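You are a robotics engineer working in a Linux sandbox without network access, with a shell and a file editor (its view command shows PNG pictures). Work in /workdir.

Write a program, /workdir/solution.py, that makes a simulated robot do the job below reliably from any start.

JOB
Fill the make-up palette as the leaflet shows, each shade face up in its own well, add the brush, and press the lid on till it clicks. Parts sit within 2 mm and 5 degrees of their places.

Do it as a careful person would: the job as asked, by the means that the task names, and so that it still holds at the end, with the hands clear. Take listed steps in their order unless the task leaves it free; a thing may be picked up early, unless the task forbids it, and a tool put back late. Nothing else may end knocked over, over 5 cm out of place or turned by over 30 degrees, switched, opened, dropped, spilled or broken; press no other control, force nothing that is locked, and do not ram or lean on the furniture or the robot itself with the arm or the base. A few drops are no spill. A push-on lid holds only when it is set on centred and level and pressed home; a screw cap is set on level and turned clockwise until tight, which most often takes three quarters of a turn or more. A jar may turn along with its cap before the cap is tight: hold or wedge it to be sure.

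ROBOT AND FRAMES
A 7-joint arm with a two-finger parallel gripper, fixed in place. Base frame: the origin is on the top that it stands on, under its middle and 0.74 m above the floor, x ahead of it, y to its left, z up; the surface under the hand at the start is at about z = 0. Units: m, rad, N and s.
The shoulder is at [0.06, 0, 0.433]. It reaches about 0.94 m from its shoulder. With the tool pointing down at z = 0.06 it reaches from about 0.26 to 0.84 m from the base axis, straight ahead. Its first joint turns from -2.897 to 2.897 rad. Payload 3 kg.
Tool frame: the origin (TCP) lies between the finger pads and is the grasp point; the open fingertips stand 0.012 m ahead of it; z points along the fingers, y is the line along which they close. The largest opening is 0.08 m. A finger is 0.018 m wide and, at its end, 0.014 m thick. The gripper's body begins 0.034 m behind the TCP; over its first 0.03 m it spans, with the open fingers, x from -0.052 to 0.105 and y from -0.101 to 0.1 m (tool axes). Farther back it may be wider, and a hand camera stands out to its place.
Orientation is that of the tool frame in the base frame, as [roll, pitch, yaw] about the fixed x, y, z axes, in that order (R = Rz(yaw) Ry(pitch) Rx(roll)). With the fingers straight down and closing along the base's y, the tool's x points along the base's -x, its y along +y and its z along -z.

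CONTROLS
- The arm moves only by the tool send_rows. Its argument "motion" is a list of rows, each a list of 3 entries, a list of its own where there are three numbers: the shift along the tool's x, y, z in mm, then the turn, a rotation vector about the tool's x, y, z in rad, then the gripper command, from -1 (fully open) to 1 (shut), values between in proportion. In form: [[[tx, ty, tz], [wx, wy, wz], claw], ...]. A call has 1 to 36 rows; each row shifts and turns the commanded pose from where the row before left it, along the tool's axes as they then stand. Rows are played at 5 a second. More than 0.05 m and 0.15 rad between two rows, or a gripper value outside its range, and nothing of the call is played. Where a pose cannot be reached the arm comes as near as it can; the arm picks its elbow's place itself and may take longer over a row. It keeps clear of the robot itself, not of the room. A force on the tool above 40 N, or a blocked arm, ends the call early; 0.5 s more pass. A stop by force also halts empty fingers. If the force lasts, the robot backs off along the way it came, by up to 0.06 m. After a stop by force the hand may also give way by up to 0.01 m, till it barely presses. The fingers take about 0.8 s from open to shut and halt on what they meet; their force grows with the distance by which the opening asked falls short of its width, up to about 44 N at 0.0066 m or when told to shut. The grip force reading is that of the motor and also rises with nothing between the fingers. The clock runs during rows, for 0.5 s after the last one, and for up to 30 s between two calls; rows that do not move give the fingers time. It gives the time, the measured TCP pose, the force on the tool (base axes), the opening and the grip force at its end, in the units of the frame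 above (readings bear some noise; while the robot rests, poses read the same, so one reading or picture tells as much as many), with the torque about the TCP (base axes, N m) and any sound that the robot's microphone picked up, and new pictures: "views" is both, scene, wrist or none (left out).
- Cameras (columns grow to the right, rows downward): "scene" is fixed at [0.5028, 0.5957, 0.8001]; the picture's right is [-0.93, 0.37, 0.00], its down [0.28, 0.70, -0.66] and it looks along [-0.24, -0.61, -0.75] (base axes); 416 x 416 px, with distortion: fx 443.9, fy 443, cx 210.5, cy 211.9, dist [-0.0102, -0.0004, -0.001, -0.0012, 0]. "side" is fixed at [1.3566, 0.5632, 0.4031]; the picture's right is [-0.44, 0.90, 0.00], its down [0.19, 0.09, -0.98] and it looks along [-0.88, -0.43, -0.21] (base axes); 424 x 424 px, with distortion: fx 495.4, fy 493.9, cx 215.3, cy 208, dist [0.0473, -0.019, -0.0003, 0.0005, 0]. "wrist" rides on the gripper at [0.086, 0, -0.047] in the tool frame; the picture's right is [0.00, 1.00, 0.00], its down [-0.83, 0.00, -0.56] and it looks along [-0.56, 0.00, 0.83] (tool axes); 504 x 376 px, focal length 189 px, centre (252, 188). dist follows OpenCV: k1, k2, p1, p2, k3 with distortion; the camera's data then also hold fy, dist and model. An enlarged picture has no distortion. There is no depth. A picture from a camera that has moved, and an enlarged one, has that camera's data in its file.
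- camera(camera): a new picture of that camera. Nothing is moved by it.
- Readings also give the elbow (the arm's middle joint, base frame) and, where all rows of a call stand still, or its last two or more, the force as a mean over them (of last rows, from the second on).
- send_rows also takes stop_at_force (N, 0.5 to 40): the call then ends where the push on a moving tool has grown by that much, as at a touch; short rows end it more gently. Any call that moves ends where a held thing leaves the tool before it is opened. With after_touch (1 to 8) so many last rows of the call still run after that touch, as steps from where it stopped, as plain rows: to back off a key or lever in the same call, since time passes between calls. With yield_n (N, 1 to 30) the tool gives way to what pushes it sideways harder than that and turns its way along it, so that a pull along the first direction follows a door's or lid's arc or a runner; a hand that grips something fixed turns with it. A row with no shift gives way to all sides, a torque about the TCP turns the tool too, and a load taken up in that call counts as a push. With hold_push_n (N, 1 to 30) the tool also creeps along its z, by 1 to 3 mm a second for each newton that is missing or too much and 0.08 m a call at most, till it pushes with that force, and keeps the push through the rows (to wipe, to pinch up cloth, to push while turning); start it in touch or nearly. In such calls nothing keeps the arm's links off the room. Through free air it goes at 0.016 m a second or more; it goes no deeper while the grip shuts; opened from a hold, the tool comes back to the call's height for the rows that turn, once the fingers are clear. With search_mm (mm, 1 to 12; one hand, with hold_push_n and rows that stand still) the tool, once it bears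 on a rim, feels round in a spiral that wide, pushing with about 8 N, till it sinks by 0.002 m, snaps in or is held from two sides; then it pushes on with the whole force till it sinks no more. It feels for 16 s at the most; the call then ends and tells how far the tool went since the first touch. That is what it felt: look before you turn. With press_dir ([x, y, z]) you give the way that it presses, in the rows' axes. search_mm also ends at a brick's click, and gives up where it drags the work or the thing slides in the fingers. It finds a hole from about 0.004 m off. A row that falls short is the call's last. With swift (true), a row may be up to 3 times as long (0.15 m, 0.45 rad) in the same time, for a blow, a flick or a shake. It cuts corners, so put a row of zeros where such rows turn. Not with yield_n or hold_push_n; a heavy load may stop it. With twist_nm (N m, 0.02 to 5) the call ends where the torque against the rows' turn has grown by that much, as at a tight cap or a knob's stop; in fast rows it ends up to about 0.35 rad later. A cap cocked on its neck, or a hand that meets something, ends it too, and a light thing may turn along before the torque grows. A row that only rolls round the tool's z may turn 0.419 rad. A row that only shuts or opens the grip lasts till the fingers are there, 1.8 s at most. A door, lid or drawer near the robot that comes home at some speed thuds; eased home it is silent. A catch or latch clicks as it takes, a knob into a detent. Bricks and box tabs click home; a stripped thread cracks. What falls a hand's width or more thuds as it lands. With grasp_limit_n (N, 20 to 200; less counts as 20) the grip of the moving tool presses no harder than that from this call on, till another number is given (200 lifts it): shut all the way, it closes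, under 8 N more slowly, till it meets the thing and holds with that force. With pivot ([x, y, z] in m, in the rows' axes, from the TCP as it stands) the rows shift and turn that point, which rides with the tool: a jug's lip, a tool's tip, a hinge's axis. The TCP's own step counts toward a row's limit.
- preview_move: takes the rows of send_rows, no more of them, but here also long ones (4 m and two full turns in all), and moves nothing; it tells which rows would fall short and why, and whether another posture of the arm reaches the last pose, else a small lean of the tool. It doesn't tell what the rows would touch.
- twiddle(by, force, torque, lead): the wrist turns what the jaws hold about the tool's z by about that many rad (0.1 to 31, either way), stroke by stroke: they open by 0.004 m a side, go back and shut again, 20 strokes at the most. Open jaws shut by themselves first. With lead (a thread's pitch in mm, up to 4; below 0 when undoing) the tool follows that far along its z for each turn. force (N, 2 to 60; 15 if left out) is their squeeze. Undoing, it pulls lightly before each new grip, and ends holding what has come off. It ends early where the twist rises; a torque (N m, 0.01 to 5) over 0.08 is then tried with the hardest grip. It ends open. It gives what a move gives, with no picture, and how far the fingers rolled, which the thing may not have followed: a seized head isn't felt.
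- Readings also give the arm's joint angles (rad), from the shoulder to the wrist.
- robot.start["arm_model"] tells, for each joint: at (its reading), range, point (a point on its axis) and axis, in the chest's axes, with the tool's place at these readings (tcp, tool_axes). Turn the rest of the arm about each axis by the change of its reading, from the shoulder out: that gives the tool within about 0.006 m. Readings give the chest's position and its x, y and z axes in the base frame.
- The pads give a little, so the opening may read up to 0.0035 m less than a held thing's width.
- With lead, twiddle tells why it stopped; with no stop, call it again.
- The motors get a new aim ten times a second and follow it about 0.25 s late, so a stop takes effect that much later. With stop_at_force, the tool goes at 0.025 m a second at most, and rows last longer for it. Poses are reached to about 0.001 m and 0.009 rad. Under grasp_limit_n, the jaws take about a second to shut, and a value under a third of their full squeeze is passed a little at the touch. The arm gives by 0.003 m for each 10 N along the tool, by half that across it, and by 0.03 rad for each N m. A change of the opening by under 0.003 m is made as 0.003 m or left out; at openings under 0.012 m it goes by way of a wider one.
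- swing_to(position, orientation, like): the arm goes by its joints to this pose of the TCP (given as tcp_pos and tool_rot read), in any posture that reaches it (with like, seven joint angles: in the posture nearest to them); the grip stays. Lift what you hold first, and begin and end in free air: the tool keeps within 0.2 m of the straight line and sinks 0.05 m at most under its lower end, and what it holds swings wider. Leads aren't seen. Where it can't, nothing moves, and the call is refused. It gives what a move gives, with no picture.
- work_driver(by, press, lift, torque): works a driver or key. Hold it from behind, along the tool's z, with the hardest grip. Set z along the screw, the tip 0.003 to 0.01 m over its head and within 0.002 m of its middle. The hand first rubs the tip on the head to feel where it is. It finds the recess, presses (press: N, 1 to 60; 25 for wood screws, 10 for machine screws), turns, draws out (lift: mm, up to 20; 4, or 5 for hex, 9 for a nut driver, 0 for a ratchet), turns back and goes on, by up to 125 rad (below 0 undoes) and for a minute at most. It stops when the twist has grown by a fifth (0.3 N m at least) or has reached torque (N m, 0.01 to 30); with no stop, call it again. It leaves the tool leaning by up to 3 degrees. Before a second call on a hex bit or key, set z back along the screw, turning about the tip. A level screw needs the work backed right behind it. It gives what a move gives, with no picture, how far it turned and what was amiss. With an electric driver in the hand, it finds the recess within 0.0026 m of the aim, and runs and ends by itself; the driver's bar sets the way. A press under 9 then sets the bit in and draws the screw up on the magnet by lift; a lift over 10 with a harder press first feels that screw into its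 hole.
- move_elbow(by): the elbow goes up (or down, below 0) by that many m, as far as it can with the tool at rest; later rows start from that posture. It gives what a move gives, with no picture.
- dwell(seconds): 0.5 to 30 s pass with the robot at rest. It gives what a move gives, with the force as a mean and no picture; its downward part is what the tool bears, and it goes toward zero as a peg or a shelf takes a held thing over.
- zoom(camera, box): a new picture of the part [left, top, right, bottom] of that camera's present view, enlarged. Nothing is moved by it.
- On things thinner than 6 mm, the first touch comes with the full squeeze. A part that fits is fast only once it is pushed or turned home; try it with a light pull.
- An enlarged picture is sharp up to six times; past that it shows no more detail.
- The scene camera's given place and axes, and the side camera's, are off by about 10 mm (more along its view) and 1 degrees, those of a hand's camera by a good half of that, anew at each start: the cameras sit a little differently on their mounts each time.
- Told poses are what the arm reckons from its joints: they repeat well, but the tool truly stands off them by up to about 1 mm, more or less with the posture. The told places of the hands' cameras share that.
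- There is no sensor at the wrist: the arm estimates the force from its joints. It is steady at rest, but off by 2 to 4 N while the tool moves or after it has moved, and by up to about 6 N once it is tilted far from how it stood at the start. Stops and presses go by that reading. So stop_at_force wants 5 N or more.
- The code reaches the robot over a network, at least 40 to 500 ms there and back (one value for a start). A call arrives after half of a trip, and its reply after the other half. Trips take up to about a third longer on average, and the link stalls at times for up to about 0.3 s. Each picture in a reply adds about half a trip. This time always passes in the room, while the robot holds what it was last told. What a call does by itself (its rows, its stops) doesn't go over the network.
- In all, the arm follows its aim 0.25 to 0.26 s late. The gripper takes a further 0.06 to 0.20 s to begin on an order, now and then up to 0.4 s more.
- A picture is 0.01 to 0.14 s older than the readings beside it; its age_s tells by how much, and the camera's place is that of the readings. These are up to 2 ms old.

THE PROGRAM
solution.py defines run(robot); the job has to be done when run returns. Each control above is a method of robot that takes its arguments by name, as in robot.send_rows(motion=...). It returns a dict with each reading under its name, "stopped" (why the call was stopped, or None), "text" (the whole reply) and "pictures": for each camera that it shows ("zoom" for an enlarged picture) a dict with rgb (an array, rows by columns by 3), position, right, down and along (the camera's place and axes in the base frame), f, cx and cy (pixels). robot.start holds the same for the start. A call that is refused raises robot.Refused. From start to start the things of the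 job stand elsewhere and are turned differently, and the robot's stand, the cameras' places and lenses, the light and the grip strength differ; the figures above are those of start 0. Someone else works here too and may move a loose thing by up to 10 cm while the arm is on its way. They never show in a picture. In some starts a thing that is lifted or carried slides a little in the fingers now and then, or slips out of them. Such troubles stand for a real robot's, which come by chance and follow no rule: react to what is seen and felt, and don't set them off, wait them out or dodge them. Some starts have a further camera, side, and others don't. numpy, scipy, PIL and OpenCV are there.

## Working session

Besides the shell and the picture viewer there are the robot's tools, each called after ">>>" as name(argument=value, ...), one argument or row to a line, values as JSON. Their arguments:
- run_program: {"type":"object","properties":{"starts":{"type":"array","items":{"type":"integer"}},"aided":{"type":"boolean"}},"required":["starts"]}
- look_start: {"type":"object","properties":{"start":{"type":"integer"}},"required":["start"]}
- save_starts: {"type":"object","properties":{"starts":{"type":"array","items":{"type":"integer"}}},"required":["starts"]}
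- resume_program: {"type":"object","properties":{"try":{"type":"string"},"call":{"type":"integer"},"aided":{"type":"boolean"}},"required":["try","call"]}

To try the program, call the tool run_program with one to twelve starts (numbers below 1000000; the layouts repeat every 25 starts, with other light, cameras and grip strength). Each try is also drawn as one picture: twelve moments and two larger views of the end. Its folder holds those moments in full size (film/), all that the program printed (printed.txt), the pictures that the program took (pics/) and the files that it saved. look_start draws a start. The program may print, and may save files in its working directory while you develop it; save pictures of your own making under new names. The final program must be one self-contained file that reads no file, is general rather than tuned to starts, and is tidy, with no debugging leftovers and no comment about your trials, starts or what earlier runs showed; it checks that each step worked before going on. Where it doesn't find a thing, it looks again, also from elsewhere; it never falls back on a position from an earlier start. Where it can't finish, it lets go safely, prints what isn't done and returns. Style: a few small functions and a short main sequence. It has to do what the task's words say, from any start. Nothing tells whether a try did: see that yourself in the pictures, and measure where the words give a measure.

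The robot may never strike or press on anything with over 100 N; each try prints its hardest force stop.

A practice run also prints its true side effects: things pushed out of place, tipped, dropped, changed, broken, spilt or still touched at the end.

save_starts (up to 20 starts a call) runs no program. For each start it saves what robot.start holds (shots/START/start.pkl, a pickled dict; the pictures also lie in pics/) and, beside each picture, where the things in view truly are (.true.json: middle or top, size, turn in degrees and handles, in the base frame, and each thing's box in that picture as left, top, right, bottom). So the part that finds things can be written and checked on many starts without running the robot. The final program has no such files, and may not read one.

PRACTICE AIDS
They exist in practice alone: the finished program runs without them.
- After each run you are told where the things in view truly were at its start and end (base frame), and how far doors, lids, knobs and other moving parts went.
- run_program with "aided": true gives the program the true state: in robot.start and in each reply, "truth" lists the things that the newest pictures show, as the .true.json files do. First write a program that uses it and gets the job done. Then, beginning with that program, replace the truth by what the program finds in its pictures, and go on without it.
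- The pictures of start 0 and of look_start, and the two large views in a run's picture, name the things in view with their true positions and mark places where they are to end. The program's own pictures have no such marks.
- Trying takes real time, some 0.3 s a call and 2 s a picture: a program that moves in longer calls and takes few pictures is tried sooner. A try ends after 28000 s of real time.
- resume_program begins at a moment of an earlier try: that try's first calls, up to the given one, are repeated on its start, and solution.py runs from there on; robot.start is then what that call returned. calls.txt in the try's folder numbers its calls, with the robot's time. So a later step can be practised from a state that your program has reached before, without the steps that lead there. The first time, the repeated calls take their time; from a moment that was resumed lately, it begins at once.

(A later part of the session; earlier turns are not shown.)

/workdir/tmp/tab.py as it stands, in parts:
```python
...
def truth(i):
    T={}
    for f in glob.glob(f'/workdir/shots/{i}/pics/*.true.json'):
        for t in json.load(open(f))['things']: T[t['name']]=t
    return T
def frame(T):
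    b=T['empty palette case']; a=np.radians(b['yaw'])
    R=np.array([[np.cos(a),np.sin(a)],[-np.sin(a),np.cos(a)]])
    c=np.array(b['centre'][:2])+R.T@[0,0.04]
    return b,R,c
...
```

>>> look_start(
  start=9,
)

```text
t: 0.0
tcp_pos: [0.2884, -0.2986, 0.3585]
tool_rot: [3.142, 0.0, -3.14]
contact_force: [0.0, 0.0, 0.0]
torque: [0.0, 0.0, 0.0]
opening: 0.0801
gripper_force: 0.1
joint angles: [-0.908, -0.428, -0.01, 2.714, -0.007, 0.857, -0.915]
elbow: [0.025, 0.0442, 0.7552]
chest position: [-0.0, -0.0, 0.4329]
chest axes: [[1.0, 0.0004, 0.0], [-0.0004, 1.0, 0.0], [0.0, 0.0, 1.0]]
pictures: runs/003_start9/pics/000_scene.png, runs/003_start9/pics/000_wrist.png, runs/003_start9/pics/000_side.png
```

```bash
cd /workdir; cat > tmp/tab2.py <<'E'
from tab import *
for i in range(19,25):
    T=truth(i)
    if 'empty palette case' not in T:
        T['empty palette case']=dict(T['palette work board']) if 'palette work board' in T else None
    if T['empty palette case'] is None:
        print(i,{k:(v['centre'],v['tilt']) for k,v in T.items() if v}); continue
    b,R,c=frame(T)
    rb=R@-c
    print(i,'case',b['centre'],b['yaw'],'robot in board',rb.round(2),len(T))
    s=''
    for n in ['clear palette lid','palette leaflet','small eyeshadow brush','berry blusher pan','peach blusher pan']:
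        if n not in T: s+=' MISSING '+n; continue
        t=T[n];p=R@(np.array(t['centre'][:2])-c)
        s+=f" {n.split()[-1][:4]}({p[0]*1e3:.0f},{p[1]*1e3:.0f},{t['centre'][2]*1e3:.0f},y{(t['yaw']-b['yaw']+180)%360-180:.0f},t{t['tilt']},r{np.hypot(*t['centre'][:2]):.2f})"
    print('   ',s)
    s=''
    for n,t in T.items():
        if 'eyeshadow pan' in n and (t['tilt']>2 or np.hypot(*t['centre'][:2])<0.27 or np.hypot(*t['centre'][:2])>.76): 
            p=R@(np.array(t['centre'][:2])-c)
            s+=f" {n.split()[0]}({p[0]*1e3:.0f},{p[1]*1e3:.0f},{t['centre'][2]*1e3:.0f}) r{np.hypot(*t['centre'][:2]):.2f} t{t['tilt']};"
    print('   ',s)
E
cd tmp; python3 tab2.py
```

```text
Traceback (most recent call last):
  File "/workdir/tmp/tab2.py", line 7, in <module>
    print(i,{k:(v['centre'],v['tilt']) for k,v in T.items() if v}); continue
                            ~^^^^^^^^
KeyError: 'tilt'
```

View /workdir/runs/003_start9/pics/000_scene.png

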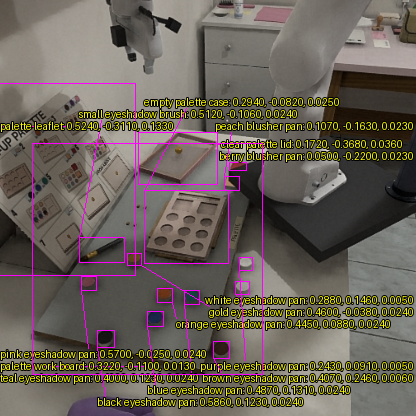

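```bash
cd /workdir; cat > solution.py <<'E'
import numpy as np, pickle
from scipy.spatial.transform import Rotation as Rot
from PIL import Image
def rotm(rpy): return Rot.from_euler('xyz',rpy).as_matrix()
def down(yaw): return Rot.from_euler('z',yaw).as_matrix()@np.diag([-1.,1,-1])
def run(robot):
    st=robot.start
    T={t['name']:t for t in st['truth']} if isinstance(st['truth'],list) else st['truth']
    print(type(st['truth']), list(T))
    cur=[st]
    def go(p,R,g=-1):
        r=cur[0]; p0=np.array(r['tcp_pos']); R0=rotm(r['tool_rot'])
        w=Rot.from_matrix(R0.T@R).as_rotvec()
        n=int(max(np.linalg.norm(p-p0)/0.04,np.linalg.norm(w)/0.14))+1
        rows=[]
        for i in range(n):
            Ri=R0@Rot.from_rotvec(w*i/n).as_matrix()
            rows.append([list(Ri.T@(p-p0)/n*1e3),list(w/n),g])
        r=robot.send_rows(motion=rows); cur[0]=r
        print(r['text']); print('err',np.array(r['tcp_pos'])-p)
    def save(r,name):
        for k,v in r['pictures'].items():
            Image.fromarray(v['rgb']).save(f'{name}_{k}.png'); print(name,k,{a:(b if a!='rgb' else b.shape) for a,b in v.items()})
    yaw=np.radians(-45)
    c=np.array([0.294,-0.082,0.03])
    u=np.array([np.cos(yaw),np.sin(yaw),0]); v=np.array([-u[1],u[0],0])
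    go(c+u*0.12+[0,0,0.25],down(yaw)@Rot.from_euler('y',-0.3).as_matrix())
    save(robot.camera(camera='wrist'),'leaf')
    save(robot.zoom(camera='wrist',box=[126,94,378,282]),'leafz')
    for i,b in enumerate([[100,60,252,200],[252,60,404,200],[100,170,252,310],[252,170,404,310]]):
        save(robot.zoom(camera='wrist',box=b),f'leafz{i}')
    go(c+u*0.03+[0,0,0.15],down(yaw))
    save(robot.camera(camera='wrist'),'case')
    save(robot.zoom(camera='wrist',box=[126,0,378,188]),'casez')
    save(robot.zoom(camera='scene',box=[110,140,240,260]),'casescene')
    save(robot.zoom(camera='side',box=[110,200,240,290]),'caseside')
E
```

```text
(no output)
```

>>> run_program(
  starts=[0],
  aided=true,
)

```text
start 0: the program ran to its end; ended at 10 s after 12 calls; force stops 0; side effects: none; picture: runs/004_start0/film.png
truly, at the start (base frame, m): white eyeshadow pan middle [0.447, 0.25, 0.024], turned 131.0 degrees; gold eyeshadow pan middle [0.485, -0.027, 0.024], turned 139.0 degrees; orange eyeshadow pan middle [0.256, 0.12, 0.006], turned -126.0 degrees; pink eyeshadow pan middle [0.501, 0.115, 0.024], turned 178.0 degrees; purple eyeshadow pan middle [0.398, 0.224, 0.014], turned -144.0 degrees; brown eyeshadow pan middle [0.21, 0.052, 0.006], turned -156.0 degrees; teal eyeshadow pan middle [0.452, 0.176, 0.024], turned -177.0 degrees; blue eyeshadow pan middle [0.532, 0.182, 0.024], turned 114.0 degrees; black eyeshadow pan middle [0.567, 0.007, 0.024], turned -105.0 degrees; berry blusher pan middle [0.05, -0.22, 0.023], turned -137.0 degrees; peach blusher pan middle [0.107, -0.163, 0.023], turned -134.0 degrees; small eyeshadow brush middle [0.447, -0.168, 0.024], turned -128.0 degrees; clear palette lid middle [0.214, -0.346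, 0.036], turned -135.0 degrees; palette leaflet middle [0.524, -0.311, 0.133], turned -135.0 degrees; palette work board middle [0.322, -0.11, 0.013], turned -135.0 degrees; empty palette case middle [0.294, -0.082, 0.025], turned -135.0 degrees
truly, at the end (base frame, m): white eyeshadow pan middle [0.447, 0.25, 0.024], turned 131.0 degrees; gold eyeshadow pan middle [0.485, -0.027, 0.024], turned 139.0 degrees; orange eyeshadow pan middle [0.256, 0.12, 0.006], turned -126.0 degrees; pink eyeshadow pan middle [0.501, 0.115, 0.024], turned 178.0 degrees; purple eyeshadow pan middle [0.398, 0.224, 0.014], turned -144.0 degrees; brown eyeshadow pan middle [0.21, 0.052, 0.006], turned -156.0 degrees; teal eyeshadow pan middle [0.452, 0.176, 0.024], turned -177.0 degrees; blue eyeshadow pan middle [0.532, 0.182, 0.024], turned 114.0 degrees; black eyeshadow pan middle [0.567, 0.007, 0.024], turned -105.0 degrees; berry blusher pan middle [0.05, -0.22, 0.023], turned -137.0 degrees; peach blusher pan middle [0.107, -0.163, 0.023], turned -134.0 degrees; small eyeshadow brush middle [0.447, -0.168, 0.024], turned -128.0 degrees; clear palette lid middle [0.214, -0.346, 0.036], turned -135.0 degrees; empty palette case middle [0.294, -0.082, 0.025], turned -135.0 degrees; palette work board middle [0.322, -0.11, 0.013], turned -135.0 degrees; palette leaflet middle [0.524, -0.311, 0.133], turned -135.0 degrees
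y([ 0.4427, -0.439 ,  0.7818]), 'along': array([ 0.5523, -0.5534, -0.6235]), 'f': 506.6, 'cx': 456.1, 'cy': 343.8, 'age_s': 0.036, 'rgb': (376, 504, 3)}
leafz1 zoom {'position': array([ 0.3095, -0.0992,  0.2998]), 'right': array([ 0.7063,  0.7079, -0.0025]), 'down': array([ 0.4427, -0.439 ,  0.7819]), 'along': array([ 0.5523, -0.5534, -0.6235]), 'f': 506.6, 'cx': 47.9, 'cy': 343.8, 'age_s': 0.035, 'rgb': (376, 504, 3)}
leafz2 zoom {'position': array([ 0.3095, -0.0992,  0.2998]), 'right': array([ 0.7064,  0.7079, -0.0025]), 'down': array([ 0.4427, -0.439 ,  0.7818]), 'along': array([ 0.5523, -0.5534, -0.6235]), 'f': 506.6, 'cx': 456.1, 'cy': 48.3, 'age_s': 0.045, 'rgb': (376, 504, 3)}
leafz3 zoom {'position': array([ 0.3095, -0.0992,  0.2998]), 'right': array([ 0.7064,  0.7078, -0.0025]), 'down': array([ 0.4426, -0.439 ,  0.7819]), 'along': array([ 0.5523, -0.5534, -0.6235]), 'f': 506.6, 'cx': 47.9, 'cy': 48.3, 'age_s': 0.045, 'rgb': (376, 504, 3)}
t: 7.5
tcp_pos: [0.3157, -0.1022, 0.1811]
tool_rot: [3.135, -0.003, 2.358]
contact_force: [1.3, -3.5, 1.1]
torque: [0.17, 0.03, 0.18]
opening: 0.0799
gripper_force: 0.1
joint angles: [-1.391, -0.201, 1.292, 3.033, 0.899, 0.258, -0.202]
elbow: [0.1309, 0.054, 0.747]
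joints allow a turn about the tool's z of: [2.618, -3.316]
chest position: [-0.0, -0.0001, 0.433]
chest axes: [[1.0, 0.0, 0.0], [0.0, 1.0, 0.0], [0.0, 0.0, 1.0]]
err [0.0004868 0.0010132 0.0011   ]
case wrist {'position': array([ 0.2544, -0.042 ,  0.2295]), 'right': array([0.706 , 0.7081, 0.0084]), 'down': array([ 0.584 , -0.5889,  0.5587]), 'along': array([ 0.4005, -0.3895, -0.8293]), 'f': 188.6, 'cx': 252.0, 'cy': 188.0, 'age_s': 0.03, 'rgb': (376, 504, 3)}
casez zoom {'position': array([ 0.2545, -0.042 ,  0.2296]), 'right': array([0.7058, 0.7084, 0.0082]), 'down': array([ 0.5842, -0.5885,  0.5589]), 'along': array([ 0.4007, -0.3896, -0.8292]), 'f': 377.2, 'cx': 252.0, 'cy': 376.0, 'age_s': 0.04, 'rgb': (376, 504, 3)}
casescene zoom {'position': array([0.5028, 0.5957, 0.8001]), 'right': array([-0.9287,  0.3709,  0.    ]), 'down': array([ 0.2796,  0.7   , -0.6572]), 'along': array([-0.2438, -0.6103, -0.7537]), 'f': 1420.2, 'cx': 321.3, 'cy': 246.1, 'age_s': 0.053, 'rgb': (416, 416, 3)}
caseside zoom {'position': array([1.3566, 0.5632, 0.4031]), 'right': array([-0.4386,  0.8987,  0.    ]), 'down': array([ 0.1883,  0.0919, -0.9778]), 'along': array([-0.8787, -0.4288, -0.2095]), 'f': 1618.3, 'cx': 343.2, 'cy': 90.9, 'age_s': 0.039, 'rgb': (424, 424, 3)}
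```

```bash
cd /workdir; ls -R runs/004_start0 | head -60; cat runs/004_start0/calls.txt; head -30 runs/004_start0/printed.txt | cut -c1-300; cat > tmp/mont.py <<'E'
import sys
from PIL import Image, ImageDraw
out,cols,scale=sys.argv[1],int(sys.argv[2]),float(sys.argv[3])
ims=[Image.open(f).convert('RGB') for f in sys.argv[4:]]
w=int(max(i.width for i in ims)*scale);h=int(max(i.height for i in ims)*scale)
W=Image.new('RGB',(w*cols,h*((len(ims)+cols-1)//cols)))
for k,i in enumerate(ims):
    i=i.resize((int(i.width*scale),int(i.height*scale)),Image.LANCZOS)
    ImageDraw.Draw(i).text((2,2),'/'.join(sys.argv[4+k].split('/')[-3:])[-48:],fill='yellow')
    W.paste(i,(w*(k%cols),h*(k//cols)))
W.save(out)
E
python3 tmp/mont.py tmp/m.png 3 1 $(find runs/004_start0 -name 'leaf*.png' | sort)  $(find runs/004_start0 -name 'case*.png' | sort)
```

```text
runs/004_start0:
calls.txt
case_wrist.png
casescene_zoom.png
caseside_zoom.png
casez_zoom.png
film
film.png
leaf_wrist.png
leafz0_zoom.png
leafz1_zoom.png
leafz2_zoom.png
leafz3_zoom.png
leafz_zoom.png
pics
printed.txt
solution.py

runs/004_start0/film:
00_0s.png
01_0s.png
02_0s.png
03_5s.png
04_5s.png
05_5s.png
06_5s.png
07_5s.png
08_5s.png
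09_10s.png
10_10s.png
11_10s.png

runs/004_start0/pics:
000_scene.json
000_scene.png
000_side.json
000_side.png
000_wrist.json
000_wrist.png
002_wrist.json
002_wrist.png
003_zoom.json
003_zoom.png
004_zoom.json
004_zoom.png
005_zoom.json
005_zoom.png
006_zoom.json
006_zoom.png
007_zoom.json
007_zoom.png
010_wrist.json
010_wrist.png
011_zoom.json
011_zoom.png
012_zoom.json
012_zoom.png
013_zoom.json
013_zoom.png
1 1.9 s send_rows
2 2.2 s camera
3 2.9 s zoom
4 3.5 s zoom
5 4.1 s zoom
6 4.8 s zoom
7 5.4 s zoom
8 7.5 s send_rows
9 7.8 s camera
10 8.5 s zoom
11 9.1 s zoom
12 9.7 s zoom
<class 'list'> ['white eyeshadow pan', 'gold eyeshadow pan', 'orange eyeshadow pan', 'pink eyeshadow pan', 'purple eyeshadow pan', 'brown eyeshadow pan', 'teal eyeshadow pan', 'blue eyeshadow pan', 'black eyeshadow pan', 'berry blusher pan', 'peach blusher pan', 'small eyeshadow brush', 'clear palet
t: 1.9
tcp_pos: [0.3777, -0.1671, 0.2794]
tool_rot: [-3.137, 0.305, 2.353]
contact_force: [1.6, -3.3, 0.0]
torque: [0.21, 0.2, 0.19]
opening: 0.0799
gripper_force: 0.0
joint angles: [-0.773, -0.372, 0.384, 3.023, 0.087, 0.185, 0.312]
elbow: [0.0497, 0.053, 0.7552]
joints allow a turn about the tool's z of: [2.443, -4.887]
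chest position: [-0.0, -0.0001, 0.433]
chest axes: [[1.0, 0.0, 0.0], [0.0, 1.0, 0.0], [0.0, 0.0, 1.0]]
err [-0.00115281 -0.00024719 -0.0006    ]
leaf wrist {'position': array([ 0.3095, -0.099 ,  0.2998]), 'right': array([ 0.7066,  0.7076, -0.0028]), 'down': array([ 0.4423, -0.4386,  0.7823]), 'along': array([ 0.5523, -0.554 , -0.6229]), 'f': 188.6, 'cx': 252.0, 'cy': 188.0, 'age_s': 0.036, 'rgb': (376, 504, 3)}
leafz zoom {'position': array([ 0.3096, -0.0992,  0.2998]), 'right': array([ 0.7063,  0.7079, -0.0024]), 'down': array([ 0.4427, -0.439 ,  0.7818]), 'along': array([ 0.5523, -0.5533, -0.6235]), 'f': 377.2, 'cx': 252.0, 'cy': 188.0, 'age_s': 0.046, 'rgb': (376, 504, 3)}
leafz0 zoom {'position': array([ 0.3095, -0.0992,  0.2998]), 'right': array([ 0.7063,  0.7079, -0.0025]), 'down': array([ 0.4427, -0.439 ,  0.7818]), 'along': array([ 0.5523, -0.5534, -0.6235]), 'f': 506.6, 'cx': 456.1, 'cy': 343.8, 'age_s': 0.036, 'rgb': (376, 504, 3)}
leafz1 zoom {'position': array([ 0.3095, -0.0992,  0.2998]), 'right': array([ 0.7063,  0.7079, -0.0025]), 'down': array([ 0.4427, -0.439 ,  0.7819]), 'along': array([ 0.5523, -0.5534, -0.6235]), 'f': 506.6, 'cx': 47.9, 'cy': 343.8, 'age_s': 0.035, 'rgb': (376, 504, 3)}
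leafz2 zoom {'position': array([ 0.3095, -0.0992,  0.2998]), 'right': array([ 0.7064,  0.7079, -0.0025]), 'down': array([ 0.4427, -0.439 ,  0.7818]), 'along': array([ 0.5523, -0.5534, -0.6235]), 'f': 506.6, 'cx': 456.1, 'cy': 48.3, 'age_s': 0.045, 'rgb': (376, 504, 3)}
leafz3 zoom {'position': array([ 0.3095, -0.0992,  0.2998]), 'right': array([ 0.7064,  0.7078, -0.0025]), 'down': array([ 0.4426, -0.439 ,  0.7819]), 'along': array([ 0.5523, -0.5534, -0.6235]), 'f': 506.6, 'cx': 47.9, 'cy': 48.3, 'age_s': 0.045, 'rgb': (376, 504, 3)}
t: 7.5
tcp_pos: [0.3157, -0.1022, 0.1811]
tool_rot: [3.135, -0.003, 2.358]
contact_force: [1.3, -3.5, 1.1]
torque: [0.17, 0.03, 0.18]
opening: 0.0799
gripper_force: 0.1
joint angles: [-1.391, -0.201, 1.292, 3.033, 0.899, 0.258, -0.202]
elbow: [0.1309, 0.054, 0.747]
joints allow a turn about the tool's z of: [2.618, -3.316]
```

View /workdir/tmp/m.png

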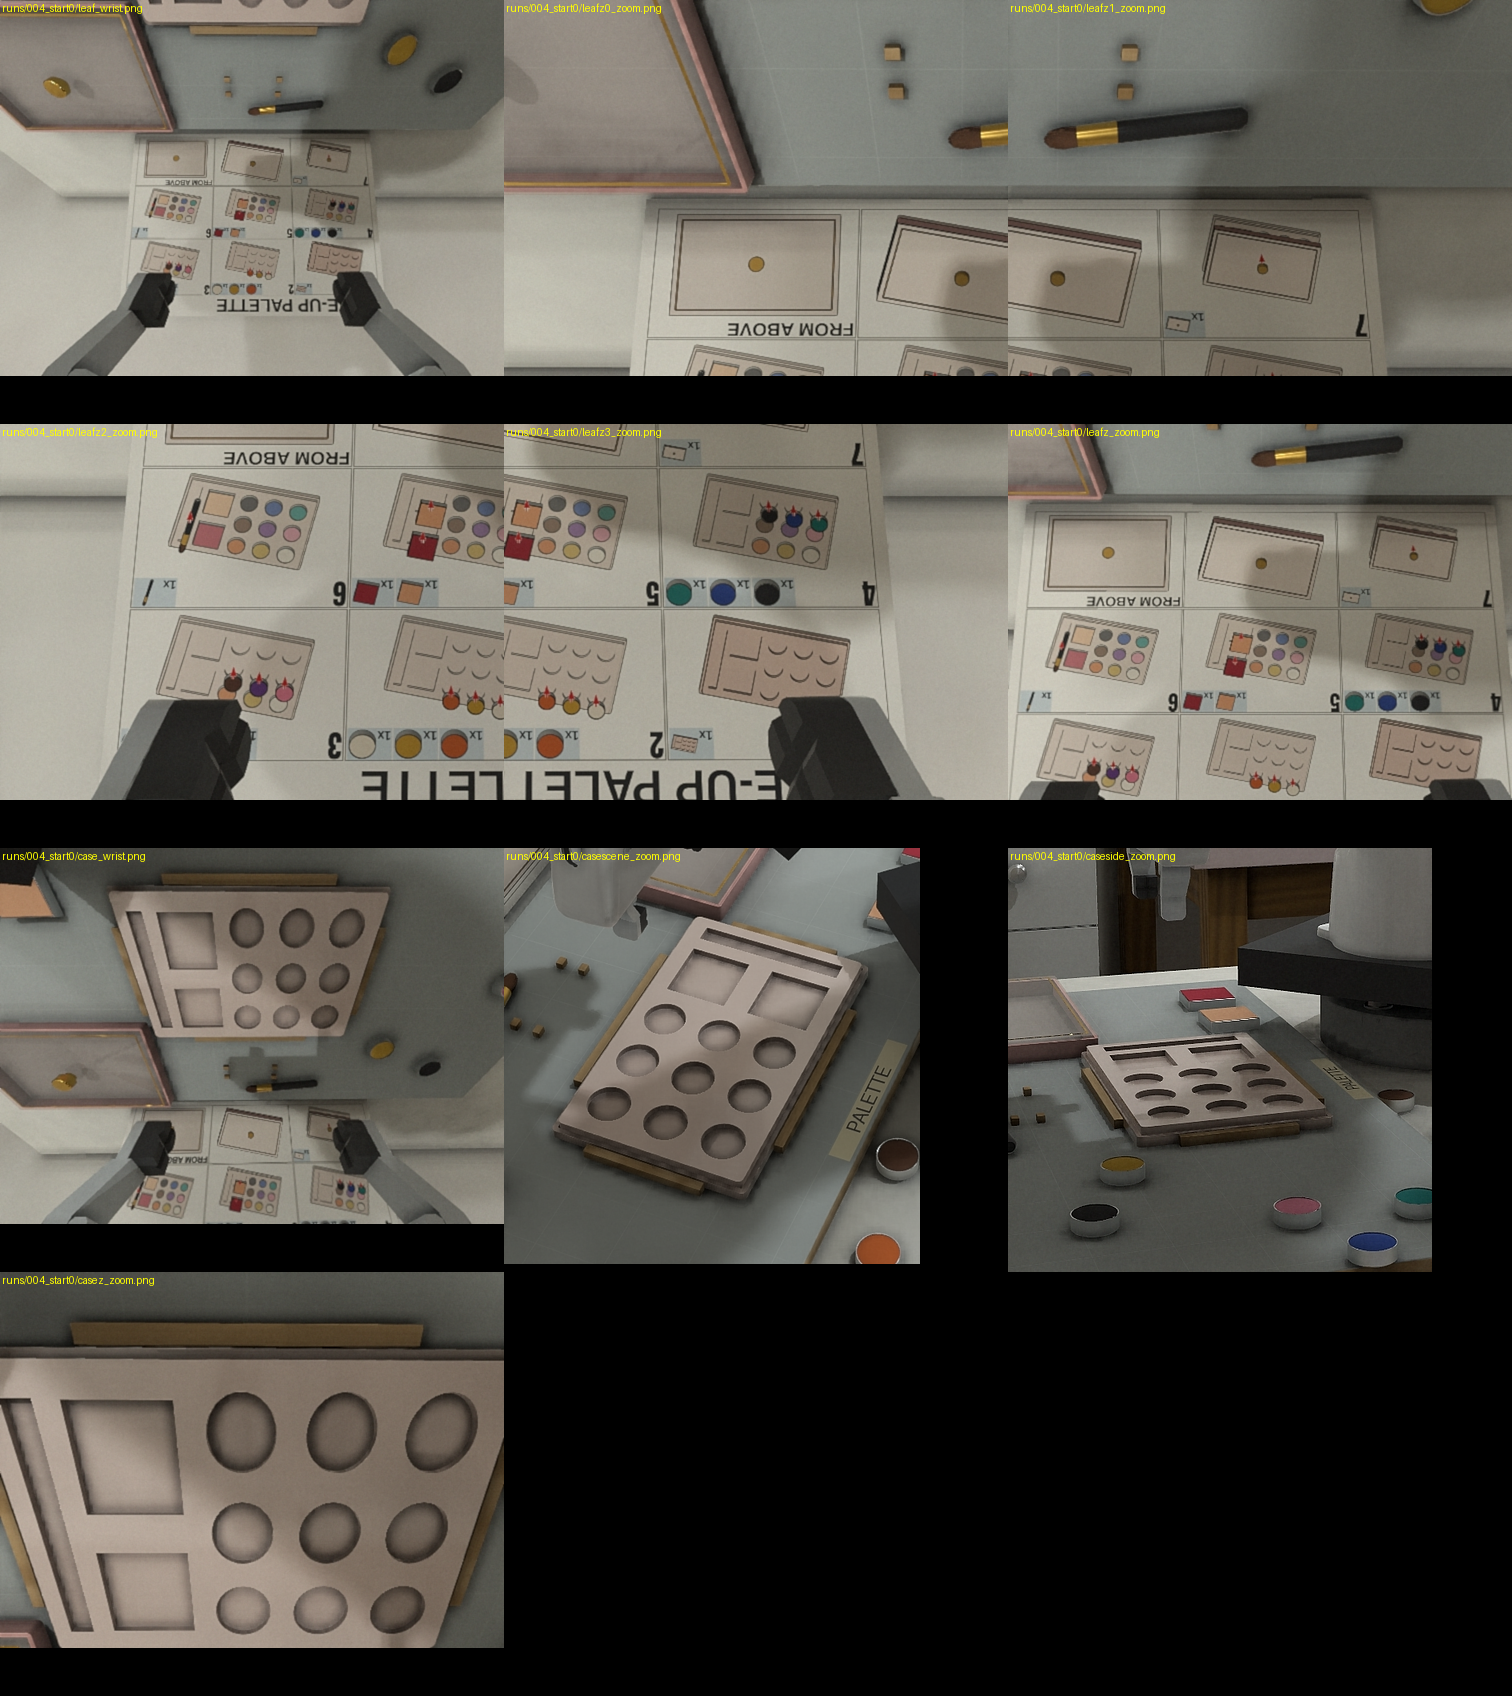

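```bash
cd /workdir; cat > tmp/exlib.py <<'E'
import numpy as np, pickle, cv2
from scipy.spatial.transform import Rotation as Rot
from PIL import Image
def rotm(rpy): return Rot.from_euler('xyz',rpy).as_matrix()
def down(yaw,pitch=0): return Rot.from_euler('z',yaw).as_matrix()@np.diag([-1.,1,-1])@Rot.from_euler('y',pitch).as_matrix()
class X:
    def __init__(s,robot):
        s.robot=robot; s.r=robot.start; s.g=-1; s.log={}
        s.T={t['name']:t for t in robot.start.get('truth',[])}
    @property
    def p(s): return np.array(s.r['tcp_pos'])
    @property
    def R(s): return rotm(s.r['tool_rot'])
    def rows(s,p,R,step=0.04,p0=None,R0=None):
        p0=s.p if p0 is None else p0; R0=s.R if R0 is None else R0
        w=Rot.from_matrix(R0.T@R).as_rotvec()
        n=int(max(np.linalg.norm(p-p0)/step,np.linalg.norm(w)/0.14))+1
        return [[list((R0@Rot.from_rotvec(w*i/n).as_matrix()).T@(p-p0)/n*1e3),list(w/n),s.g] for i in range(n)]
    def go(s,p,R=None,step=0.04,**k):
        R=s.R if R is None else R; p=np.array(p,float)
        s.r=s.robot.send_rows(motion=s.rows(p,R,step),**k)
        print('go',p.round(4),'err',((s.p-p)*1e3).round(1),Rot.from_matrix(R.T@s.R).as_rotvec().round(3),'F',s.r['contact_force'],'open',s.r['opening'],s.r['stopped'])
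    def grip(s,g,**k):
        s.g=g; s.r=s.robot.send_rows(motion=[[[0,0,0],[0,0,0],g]]*2,**k)
        print('grip',g,s.r['opening'],s.r['gripper_force'],s.p,s.r['contact_force'])
    def shot(s,name,cam='wrist',box=None):
        r=s.robot.camera(camera=cam) if box is None else s.robot.zoom(camera=cam,box=[float(b) for b in box])
        v=list(r['pictures'].values())[0]
        Image.fromarray(v['rgb']).save(name+'.png')
        v=dict(v); v['tcp_pos']=r.get('tcp_pos',s.r['tcp_pos']); v['tool_rot']=r.get('tool_rot',s.r['tool_rot']); v['truth']=r.get('truth'); v['joints']=s.r['joint angles']; v['opening']=s.r['opening']
        s.log[name]=v; pickle.dump(s.log,open('log.pkl','wb'))
        return v
    def cam(s,cam='wrist'):
        if cam!='wrist':
            v=s.robot.start['pictures'][cam]; return np.array(v['position']),np.c_[v['right'],v['down'],v['along']],v['f'],v['cx'],v['cy']
        v=s.robot.start['pictures']['wrist']; R0=rotm(s.robot.start['tool_rot']); p0=np.array(s.robot.start['tcp_pos'])
        return s.p+s.R@R0.T@(v['position']-p0), s.R@R0.T@np.c_[v['right'],v['down'],v['along']],v['f'],v['cx'],v['cy']
    def zoom_on(s,name,P,k=4,cam='wrist'):
        c,A,f,cx,cy=s.cam(cam); q=A.T@(np.array(P)-c); u=f*q[0]/q[2]+cx; v=f*q[1]/q[2]+cy
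        H,W=s.robot.start['pictures'][cam]['rgb'].shape[:2]
        w,h=W/k/2,H/k/2; u=np.clip(u,w,W-w); v=np.clip(v,h,H-h)
        return s.shot(name,cam,[u-w,v-h,u+w,v+h])
    def aim(s,P,d,R):
        """TCP so that the wrist camera looks at P from d"""
        return np.array(P)-R@(np.array([0.086,0,-0.047])+d*np.array([-0.5626,0,0.8268]))
E
cat > tmp/ex1.py <<'E'
def run(robot):
    x=X(robot)
    c=np.array([0.294,-0.082,0.031]); yaw=np.radians(-45)
    u=np.array([np.cos(yaw),np.sin(yaw),0]); v=np.array([-u[1],u[0],0])
    R=down(yaw,-0.3); x.go(c+u*0.14+[0,0,0.25],R)
    for i,b in enumerate([[135,180,219,243],[205,180,289,243],[285,180,369,243],[135,225,219,288]]):
        x.shot(f'leaf{i}','wrist',b)
    for i,(yw,pt,d) in enumerate([(-45,0,0.25),(-45,0.5,0.22),(20,0.3,0.25),(-110,0.3,0.25),(60,0,0.22),(135,0.3,0.28)]):
        R=down(np.radians(yw),pt); p=x.aim(c,d,R)
        if i==5: x.go(p+[0,0,0.05],down(np.radians(100),0.1))
        x.go(p,R); x.go(p,R); x.go(p,R)
        x.zoom_on(f'case{i}',c,2)
    p=np.array([0.45,0.05,0.2])
    x.go(p,down(np.radians(30)))
    x.go(p,down(np.radians(-64)))
    x.zoom_on('hand0',p+[0,0,0.07],3,'side'); x.zoom_on('hand1',p+[0,0,0.03],6,'side')
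    x.go(p,down(np.radians(26)))
    x.zoom_on('hand2',p+[0,0,0.07],3,'side'); x.zoom_on('hand3',p+[0,0,0.03],6,'side')
    x.grip(-0.0); x.zoom_on('fing0',x.p,3)
    x.grip(1.0); x.zoom_on('fing1',x.p,6)
    x.grip(-1)
    print(robot.preview_move(motion=x.rows(np.array([0.107,-0.163,0.03]),down(np.radians(-45)),1)))
E
cat tmp/exlib.py tmp/ex1.py > solution.py
```

```text
(no output)
```

>>> run_program(
  starts=[0],
)

```text
start 0: the program ran to its end; ended at 59 s after 43 calls; force stops 0; side effects: none; picture: runs/005_start0/film.png
truly, at the start (base frame, m): white eyeshadow pan middle [0.447, 0.25, 0.024], turned 131.0 degrees; gold eyeshadow pan middle [0.485, -0.027, 0.024], turned 139.0 degrees; orange eyeshadow pan middle [0.256, 0.12, 0.006], turned -126.0 degrees; pink eyeshadow pan middle [0.501, 0.115, 0.024], turned 178.0 degrees; purple eyeshadow pan middle [0.398, 0.224, 0.014], turned -144.0 degrees; brown eyeshadow pan middle [0.21, 0.052, 0.006], turned -156.0 degrees; teal eyeshadow pan middle [0.452, 0.176, 0.024], turned -177.0 degrees; blue eyeshadow pan middle [0.532, 0.182, 0.024], turned 114.0 degrees; black eyeshadow pan middle [0.567, 0.007, 0.024], turned -105.0 degrees; berry blusher pan middle [0.05, -0.22, 0.023], turned -137.0 degrees; peach blusher pan middle [0.107, -0.163, 0.023], turned -134.0 degrees; small eyeshadow brush middle [0.447, -0.168, 0.024], turned -128.0 degrees; clear palette lid middle [0.214, -0.346, 0.036], turned -135.0 degrees; palette leaflet middle [0.524, -0.311, 0.133], turned -135.0 degrees; palette work board middle [0.322, -0.11, 0.013], turned -135.0 degrees; empty palette case middle [0.294, -0.082, 0.025], turned -135.0 degrees
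truly, at the end (base frame, m): white eyeshadow pan middle [0.447, 0.25, 0.024], turned 131.0 degrees; gold eyeshadow pan middle [0.485, -0.027, 0.024], turned 139.0 degrees; orange eyeshadow pan middle [0.256, 0.12, 0.006], turned -126.0 degrees; pink eyeshadow pan middle [0.501, 0.115, 0.024], turned 178.0 degrees; purple eyeshadow pan middle [0.398, 0.224, 0.014], turned -144.0 degrees; brown eyeshadow pan middle [0.21, 0.052, 0.006], turned -156.0 degrees; teal eyeshadow pan middle [0.452, 0.176, 0.024], turned -177.0 degrees; blue eyeshadow pan middle [0.532, 0.182, 0.024], turned 114.0 degrees; black eyeshadow pan middle [0.567, 0.007, 0.024], turned -105.0 degrees; berry blusher pan middle [0.05, -0.22, 0.023], turned -137.0 degrees; peach blusher pan middle [0.107, -0.163, 0.023], turned -134.0 degrees; small eyeshadow brush middle [0.447, -0.168, 0.024], turned -128.0 degrees; clear palette lid middle [0.214, -0.346, 0.036], turned -135.0 degrees; empty palette case middle [0.294, -0.082, 0.025], turned -135.0 degrees; palette work board middle [0.322, -0.11, 0.013], turned -135.0 degrees; palette leaflet middle [0.524, -0.311, 0.133], turned -135.0 degrees
one
go [ 0.3163 -0.1043  0.1675] err [ 0.6  0.5 -0.1] [-0.009  0.002  0.   ] F [1.0, 0.9, -2.4] open 0.0799 None
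go [ 0.3163 -0.1043  0.1675] err [ 0.4 -0.6 -0.3] [-0.001 -0.002  0.005] F [1.0, 1.0, -2.2] open 0.0799 None
go [ 0.2893 -0.0837  0.1997] err [-1.   0.2  0.7] [ 0.004 -0.    -0.008] F [0.7, 0.8, -2.0] open 0.0799 None
go [ 0.2893 -0.0837  0.1997] err [ 0.5 -0.2 -0.7] [0.001 0.    0.003] F [1.0, 1.0, -0.6] open 0.0799 None
go [ 0.2893 -0.0837  0.1997] err [ 0.2 -0.2  0.2] [0.001 0.    0.003] F [1.0, 1.1, -1.2] open 0.0799 None
go [ 0.2957 -0.0773  0.1997] err [ 1.2 -0.5  0.1] [0.01  0.006 0.003] F [0.6, -1.9, -1.5] open 0.0799 None
go [ 0.2957 -0.0773  0.1997] err [ 1.3 -0.5  0.1] [ 0.009  0.005 -0.002] F [0.7, -1.8, -1.5] open 0.0799 None
go [ 0.2957 -0.0773  0.1997] err [ 1.3 -0.5  0.1] [ 0.009  0.005 -0.002] F [0.7, -1.9, -1.5] open 0.0799 None
go [ 0.2751 -0.1147  0.1659] err [-0.1 -0.5 -0.1] [0.004 0.    0.009] F [0.1, -1.6, -0.6] open 0.0799 None
go [ 0.2751 -0.1147  0.1659] err [-0.  -0.6 -0.2] [0.004 0.002 0.004] F [0.4, -1.4, -0.8] open 0.0799 None
go [ 0.2751 -0.1147  0.1659] err [ 0.7  0.1 -0.3] [-0.006  0.002 -0.005] F [0.3, -1.6, -1.1] open 0.0799 None
go [ 0.3038 -0.0918  0.2784] err [ -26.6  -21.9 -107.1] [-0.037 -0.095  0.659] F [1.4, -2.0, -0.5] open 0.0799 None
go [ 0.3038 -0.0918  0.2284] err [-22.4 -21.6 -54.8] [-0.188 -0.24   1.198] F [-0.3, -2.2, -0.5] open 0.0799 None
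go [ 0.3038 -0.0918  0.2284] err [-21.3 -21.4 -53.7] [-0.176 -0.232  1.149] F [0.7, -2.2, -0.2] open 0.0799 None
go [ 0.3038 -0.0918  0.2284] err [-18.  -21.1 -51.9] [-0.174 -0.227  1.091] F [0.7, -0.5, 0.7] open 0.0799 None
go [0.45 0.05 0.2 ] err [ 0.2 -0.5  0.6] [-0.    -0.     0.007] F [0.0, -3.4, -1.9] open 0.0799 None
go [0.45 0.05 0.2 ] err [-0.1 -0.7 -0.5] [-0.006 -0.005  0.001] F [0.4, -1.9, 0.4] open 0.0799 None
go [0.45 0.05 0.2 ] err [-0.1 -0.3 -0.7] [-0.002  0.002 -0.007] F [2.5, -1.1, -0.7] open 0.0799 None
grip -0.0 0.04 0.1 [0.45   0.0498 0.1993] [2.5, -1.0, -0.6]
grip 1.0 0.0 34.2 [0.45   0.0498 0.1993] [2.5, -1.0, -0.6]
grip -1 0.0799 0.1 [0.45   0.0498 0.1992] [2.5, -0.9, -0.7]
{'stopped': None, 'text': "would fall short: row 6, 7, 8, 9 (row 6: the arm would meet the robot's body; short by 0.046 m and 0.122 rad; no clear posture reaches the last pose from here)", 'would fall short': "row 6, 7, 8, 9 (row 6: the arm would meet the robot's body; short by 0.046 m and 0.122 rad; no clear posture reaches the last pose from here)", 'pictures': {}}
```

```bash
cd /workdir; D=runs/005_start0; head -8 $D/printed.txt; python3 tmp/mont.py tmp/m.png 3 1 $D/leaf?.png $D/hand?.png $D/fing0.png; python3 tmp/mont.py tmp/m2.png 3 0.8 $D/case?.png
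```

```text
go [ 0.393 -0.181  0.281] err [-0.5 -0.  -0.2] [ 0.    -0.004  0.003] F [1.7, -3.1, 0.3] open 0.0799 None
go [ 0.2554 -0.0434  0.1907] err [ 67.2 -67.5  44.5] [-0.   -0.14  0.  ] F [0.2, -1.3, -1.0] open 0.0799 None
go [ 0.2554 -0.0434  0.1907] err [ 66.7 -66.   42.9] [-0.    -0.142  0.   ] F [0.4, -1.5, -0.2] open 0.0799 None
go [ 0.2554 -0.0434  0.1907] err [ 66.2 -64.4  42. ] [ 0.004 -0.133  0.   ] F [0.1, -0.5, 0.0] open 0.0799 None
go [ 0.3163 -0.1043  0.1675] err [-1.   0.1 -0.3] [ 0.005  0.001 -0.003] F [1.2, 1.5, -2.5] open 0.0799 None
go [ 0.3163 -0.1043  0.1675] err [ 0.6  0.5 -0.1] [-0.009  0.002  0.   ] F [1.0, 0.9, -2.4] open 0.0799 None
go [ 0.3163 -0.1043  0.1675] err [ 0.4 -0.6 -0.3] [-0.001 -0.002  0.005] F [1.0, 1.0, -2.2] open 0.0799 None
go [ 0.2893 -0.0837  0.1997] err [-1.   0.2  0.7] [ 0.004 -0.    -0.008] F [0.7, 0.8, -2.0] open 0.0799 None
```

View /workdir/tmp/m.png

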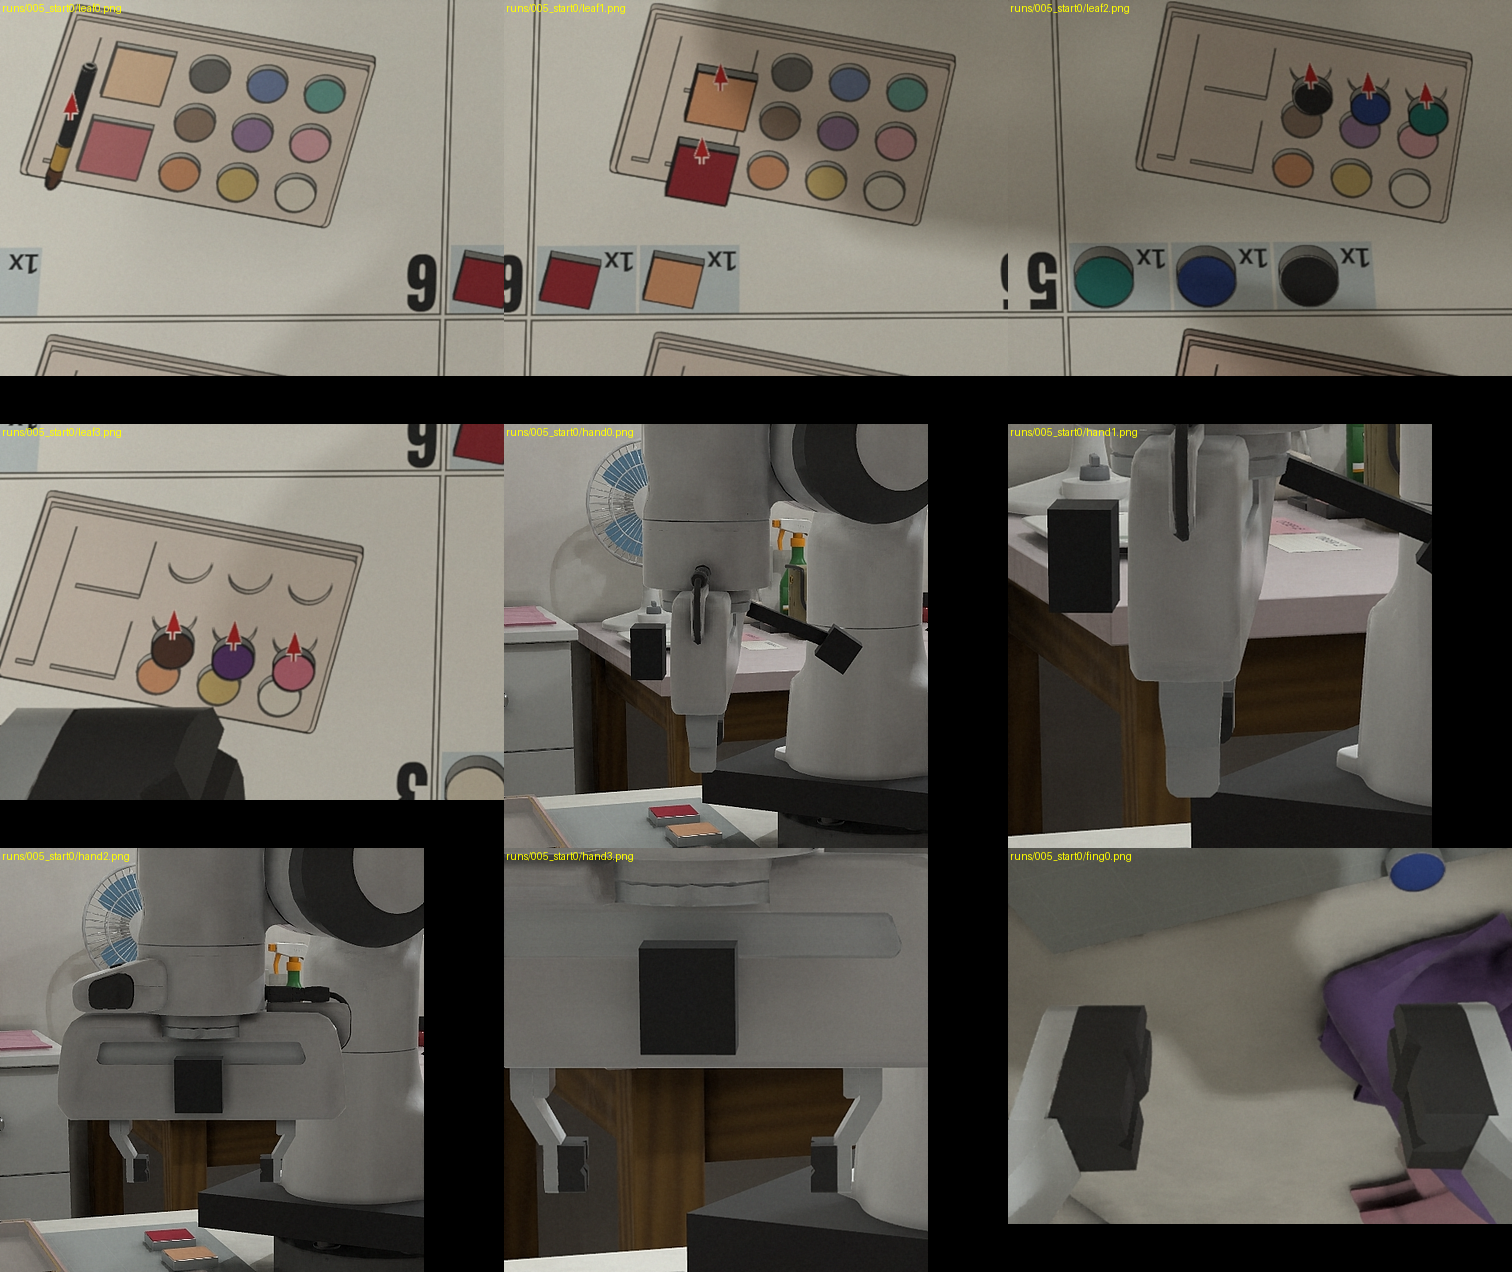

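View /workdir/tmp/m2.png

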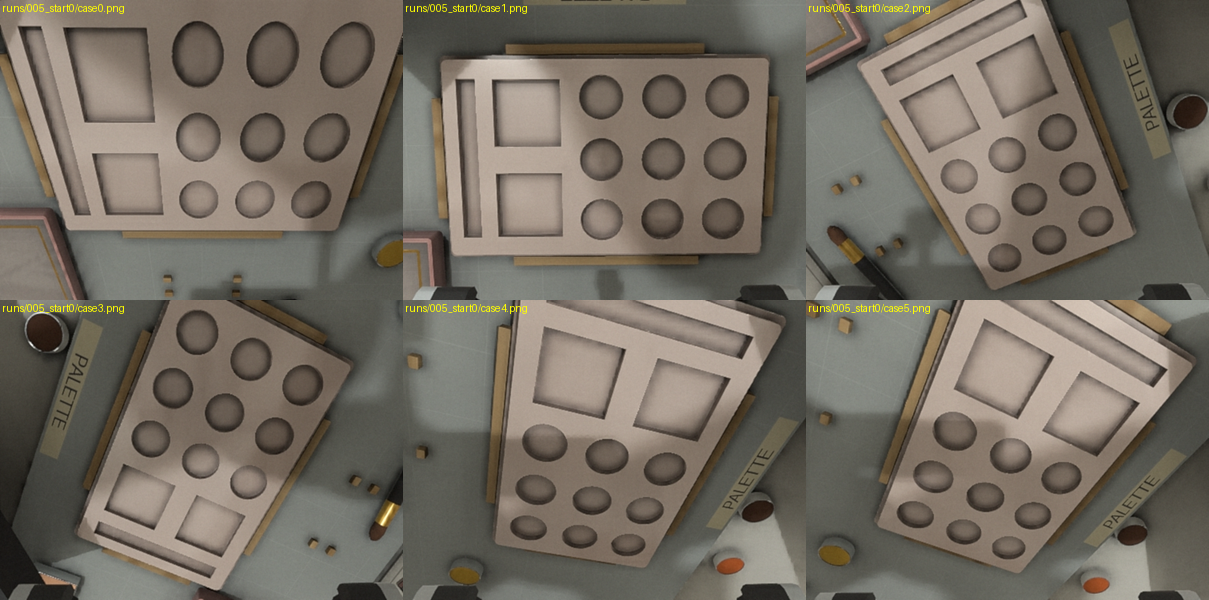

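```bash
cd /workdir; cat > tmp/vis.py <<'E'
import numpy as np, pickle, cv2
from scipy.spatial.transform import Rotation as Rot
from scipy.optimize import least_squares
from scipy.ndimage import map_coordinates, gaussian_filter
from PIL import Image
def axes(v): return np.c_[v['right'],v['down'],v['along']]
def proj(v,P):
    q=(P-v['position'])@axes(v); return np.stack([v['f']*q[...,0]/q[...,2]+v['cx'],v.get('fy',v['f'])*q[...,1]/q[...,2]+v['cy']],-1)
def back(v,uv,z):
    uv=np.array(uv,float); d=np.stack([(uv[...,0]-v['cx'])/v['f'],(uv[...,1]-v['cy'])/v.get('fy',v['f']),np.ones(uv.shape[:-1])],-1)@axes(v).T
    return v['position']+d*((z-v['position'][2])/d[...,2])[...,None]
def rect(v,c,yaw,z,hx,hy,res):
    gx,gy=np.meshgrid(np.arange(-hx,hx,res),np.arange(hy,-hy,-res))
    P=np.stack([c[0]+gx*np.cos(yaw)-gy*np.sin(yaw),c[1]+gx*np.sin(yaw)+gy*np.cos(yaw),0*gx+z],-1)
    uv=proj(v,P).astype(np.float32)
    return cv2.remap(v['rgb'],uv[...,0],uv[...,1],cv2.INTER_CUBIC)
E
cd tmp; python3 -c "
from vis import *
L=pickle.load(open('../runs/005_start0/log.pkl','rb'))
Image.fromarray(rect(L['case1'],[0.294,-0.082],np.radians(-135),0.032,0.13,0.09,0.00025)).save('m.png')
s=pickle.load(open('../shots/0/start.pkl','rb'))['pictures']['scene']
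print(back(s,[[228,147],[353,111],[301,261]],0.1))
for i,pts in [(3,[[209,243],[147,142],[57,305],[8,192]]),(17,[[215,220],[176,165],[50,183],[63,265]])]:
  s=pickle.load(open(f'../shots/{i}/start.pkl','rb'))['pictures']['scene']
  print(back(s,pts,0.1).round(3))
for k,v in L.items():
  R=Rot.from_euler('xyz',v['tool_rot']).as_matrix()
  if k[0]!='h': print(k,(R.T@(v['position']-v['tcp_pos'])).round(4),(R.T@v['along']).round(4),(R.T@v['right']).round(4),v['f'],v['cx'],v['cy'])
"
```

```text
[[ 0.16056184 -0.14785862  0.1       ]
 [-0.19915467 -0.15847963  0.1       ]
 [ 0.16217018  0.20852684  0.1       ]]
[[ 0.163 -0.125  0.1  ]
 [ 0.144  0.24   0.1  ]
 [-0.178 -0.128  0.1  ]
 [-0.226  0.218  0.1  ]]
[[ 0.14  -0.156  0.1  ]
 [ 0.137  0.1    0.1  ]
 [-0.177  0.136  0.1  ]
 [-0.179 -0.172  0.1  ]]
leaf0 [ 0.0861 -0.0005 -0.0481] [-0.5594  0.0053  0.8289] [ 0.003   1.0001 -0.0045] 1125.7 699.6 47.7
leaf1 [ 0.086  -0.0007 -0.048 ] [-0.5586  0.0059  0.8294] [ 0.0035  1.0001 -0.0048] 1125.7 281.8 47.7
leaf2 [ 0.086  -0.0007 -0.048 ] [-0.5586  0.0058  0.8294] [ 0.0035  1.     -0.0047] 1125.7 -195.6 47.7
leaf3 [ 0.086  -0.0007 -0.048 ] [-0.5586  0.0058  0.8294] [ 0.0035  1.     -0.0047] 1125.7 699.6 -220.8
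case0 [ 0.086  -0.0003 -0.0481] [-0.5619  0.0017  0.8272] [ 0.0013  1.0001 -0.0011] 377.2 254.0 376.0
case1 [ 0.0869 -0.     -0.0477] [-0.5626  0.0011  0.8267] [ 8.e-04  1.e+00 -7.e-04] 377.2 252.6 190.2
case2 [ 0.0862  0.0003 -0.0482] [-5.627e-01 -4.000e-04  8.266e-01] [-0.000e+00  9.999e-01  5.000e-04] 377.2 252.0 188.8
case3 [ 0.086  -0.0004 -0.0479] [-5.615e-01 -6.000e-04  8.275e-01] [-7.e-04  1.e+00  2.e-04] 377.2 252.8 187.4
case4 [ 0.0858  0.0009 -0.0482] [-0.5626 -0.0014  0.8267] [-3.0000e-04  1.0001e+00  1.3000e-03] 377.2 253.6 188.6
case5 [ 0.0856  0.0009 -0.048 ] [-0.5635 -0.0019  0.8262] [-0.001   1.      0.0015] 377.2 246.6 197.6
fing0 [ 0.0861  0.0006 -0.0482] [-5.635e-01  6.000e-04  8.261e-01] [ 0.0011  1.     -0.    ] 565.8 254.7 -95.6
fing1 [ 0.0862  0.0008 -0.0482] [-5.634e-01 -5.000e-04  8.261e-01] [-7.000e-04  9.999e-01 -0.000e+00] 1131.1 257.4 -379.0
```

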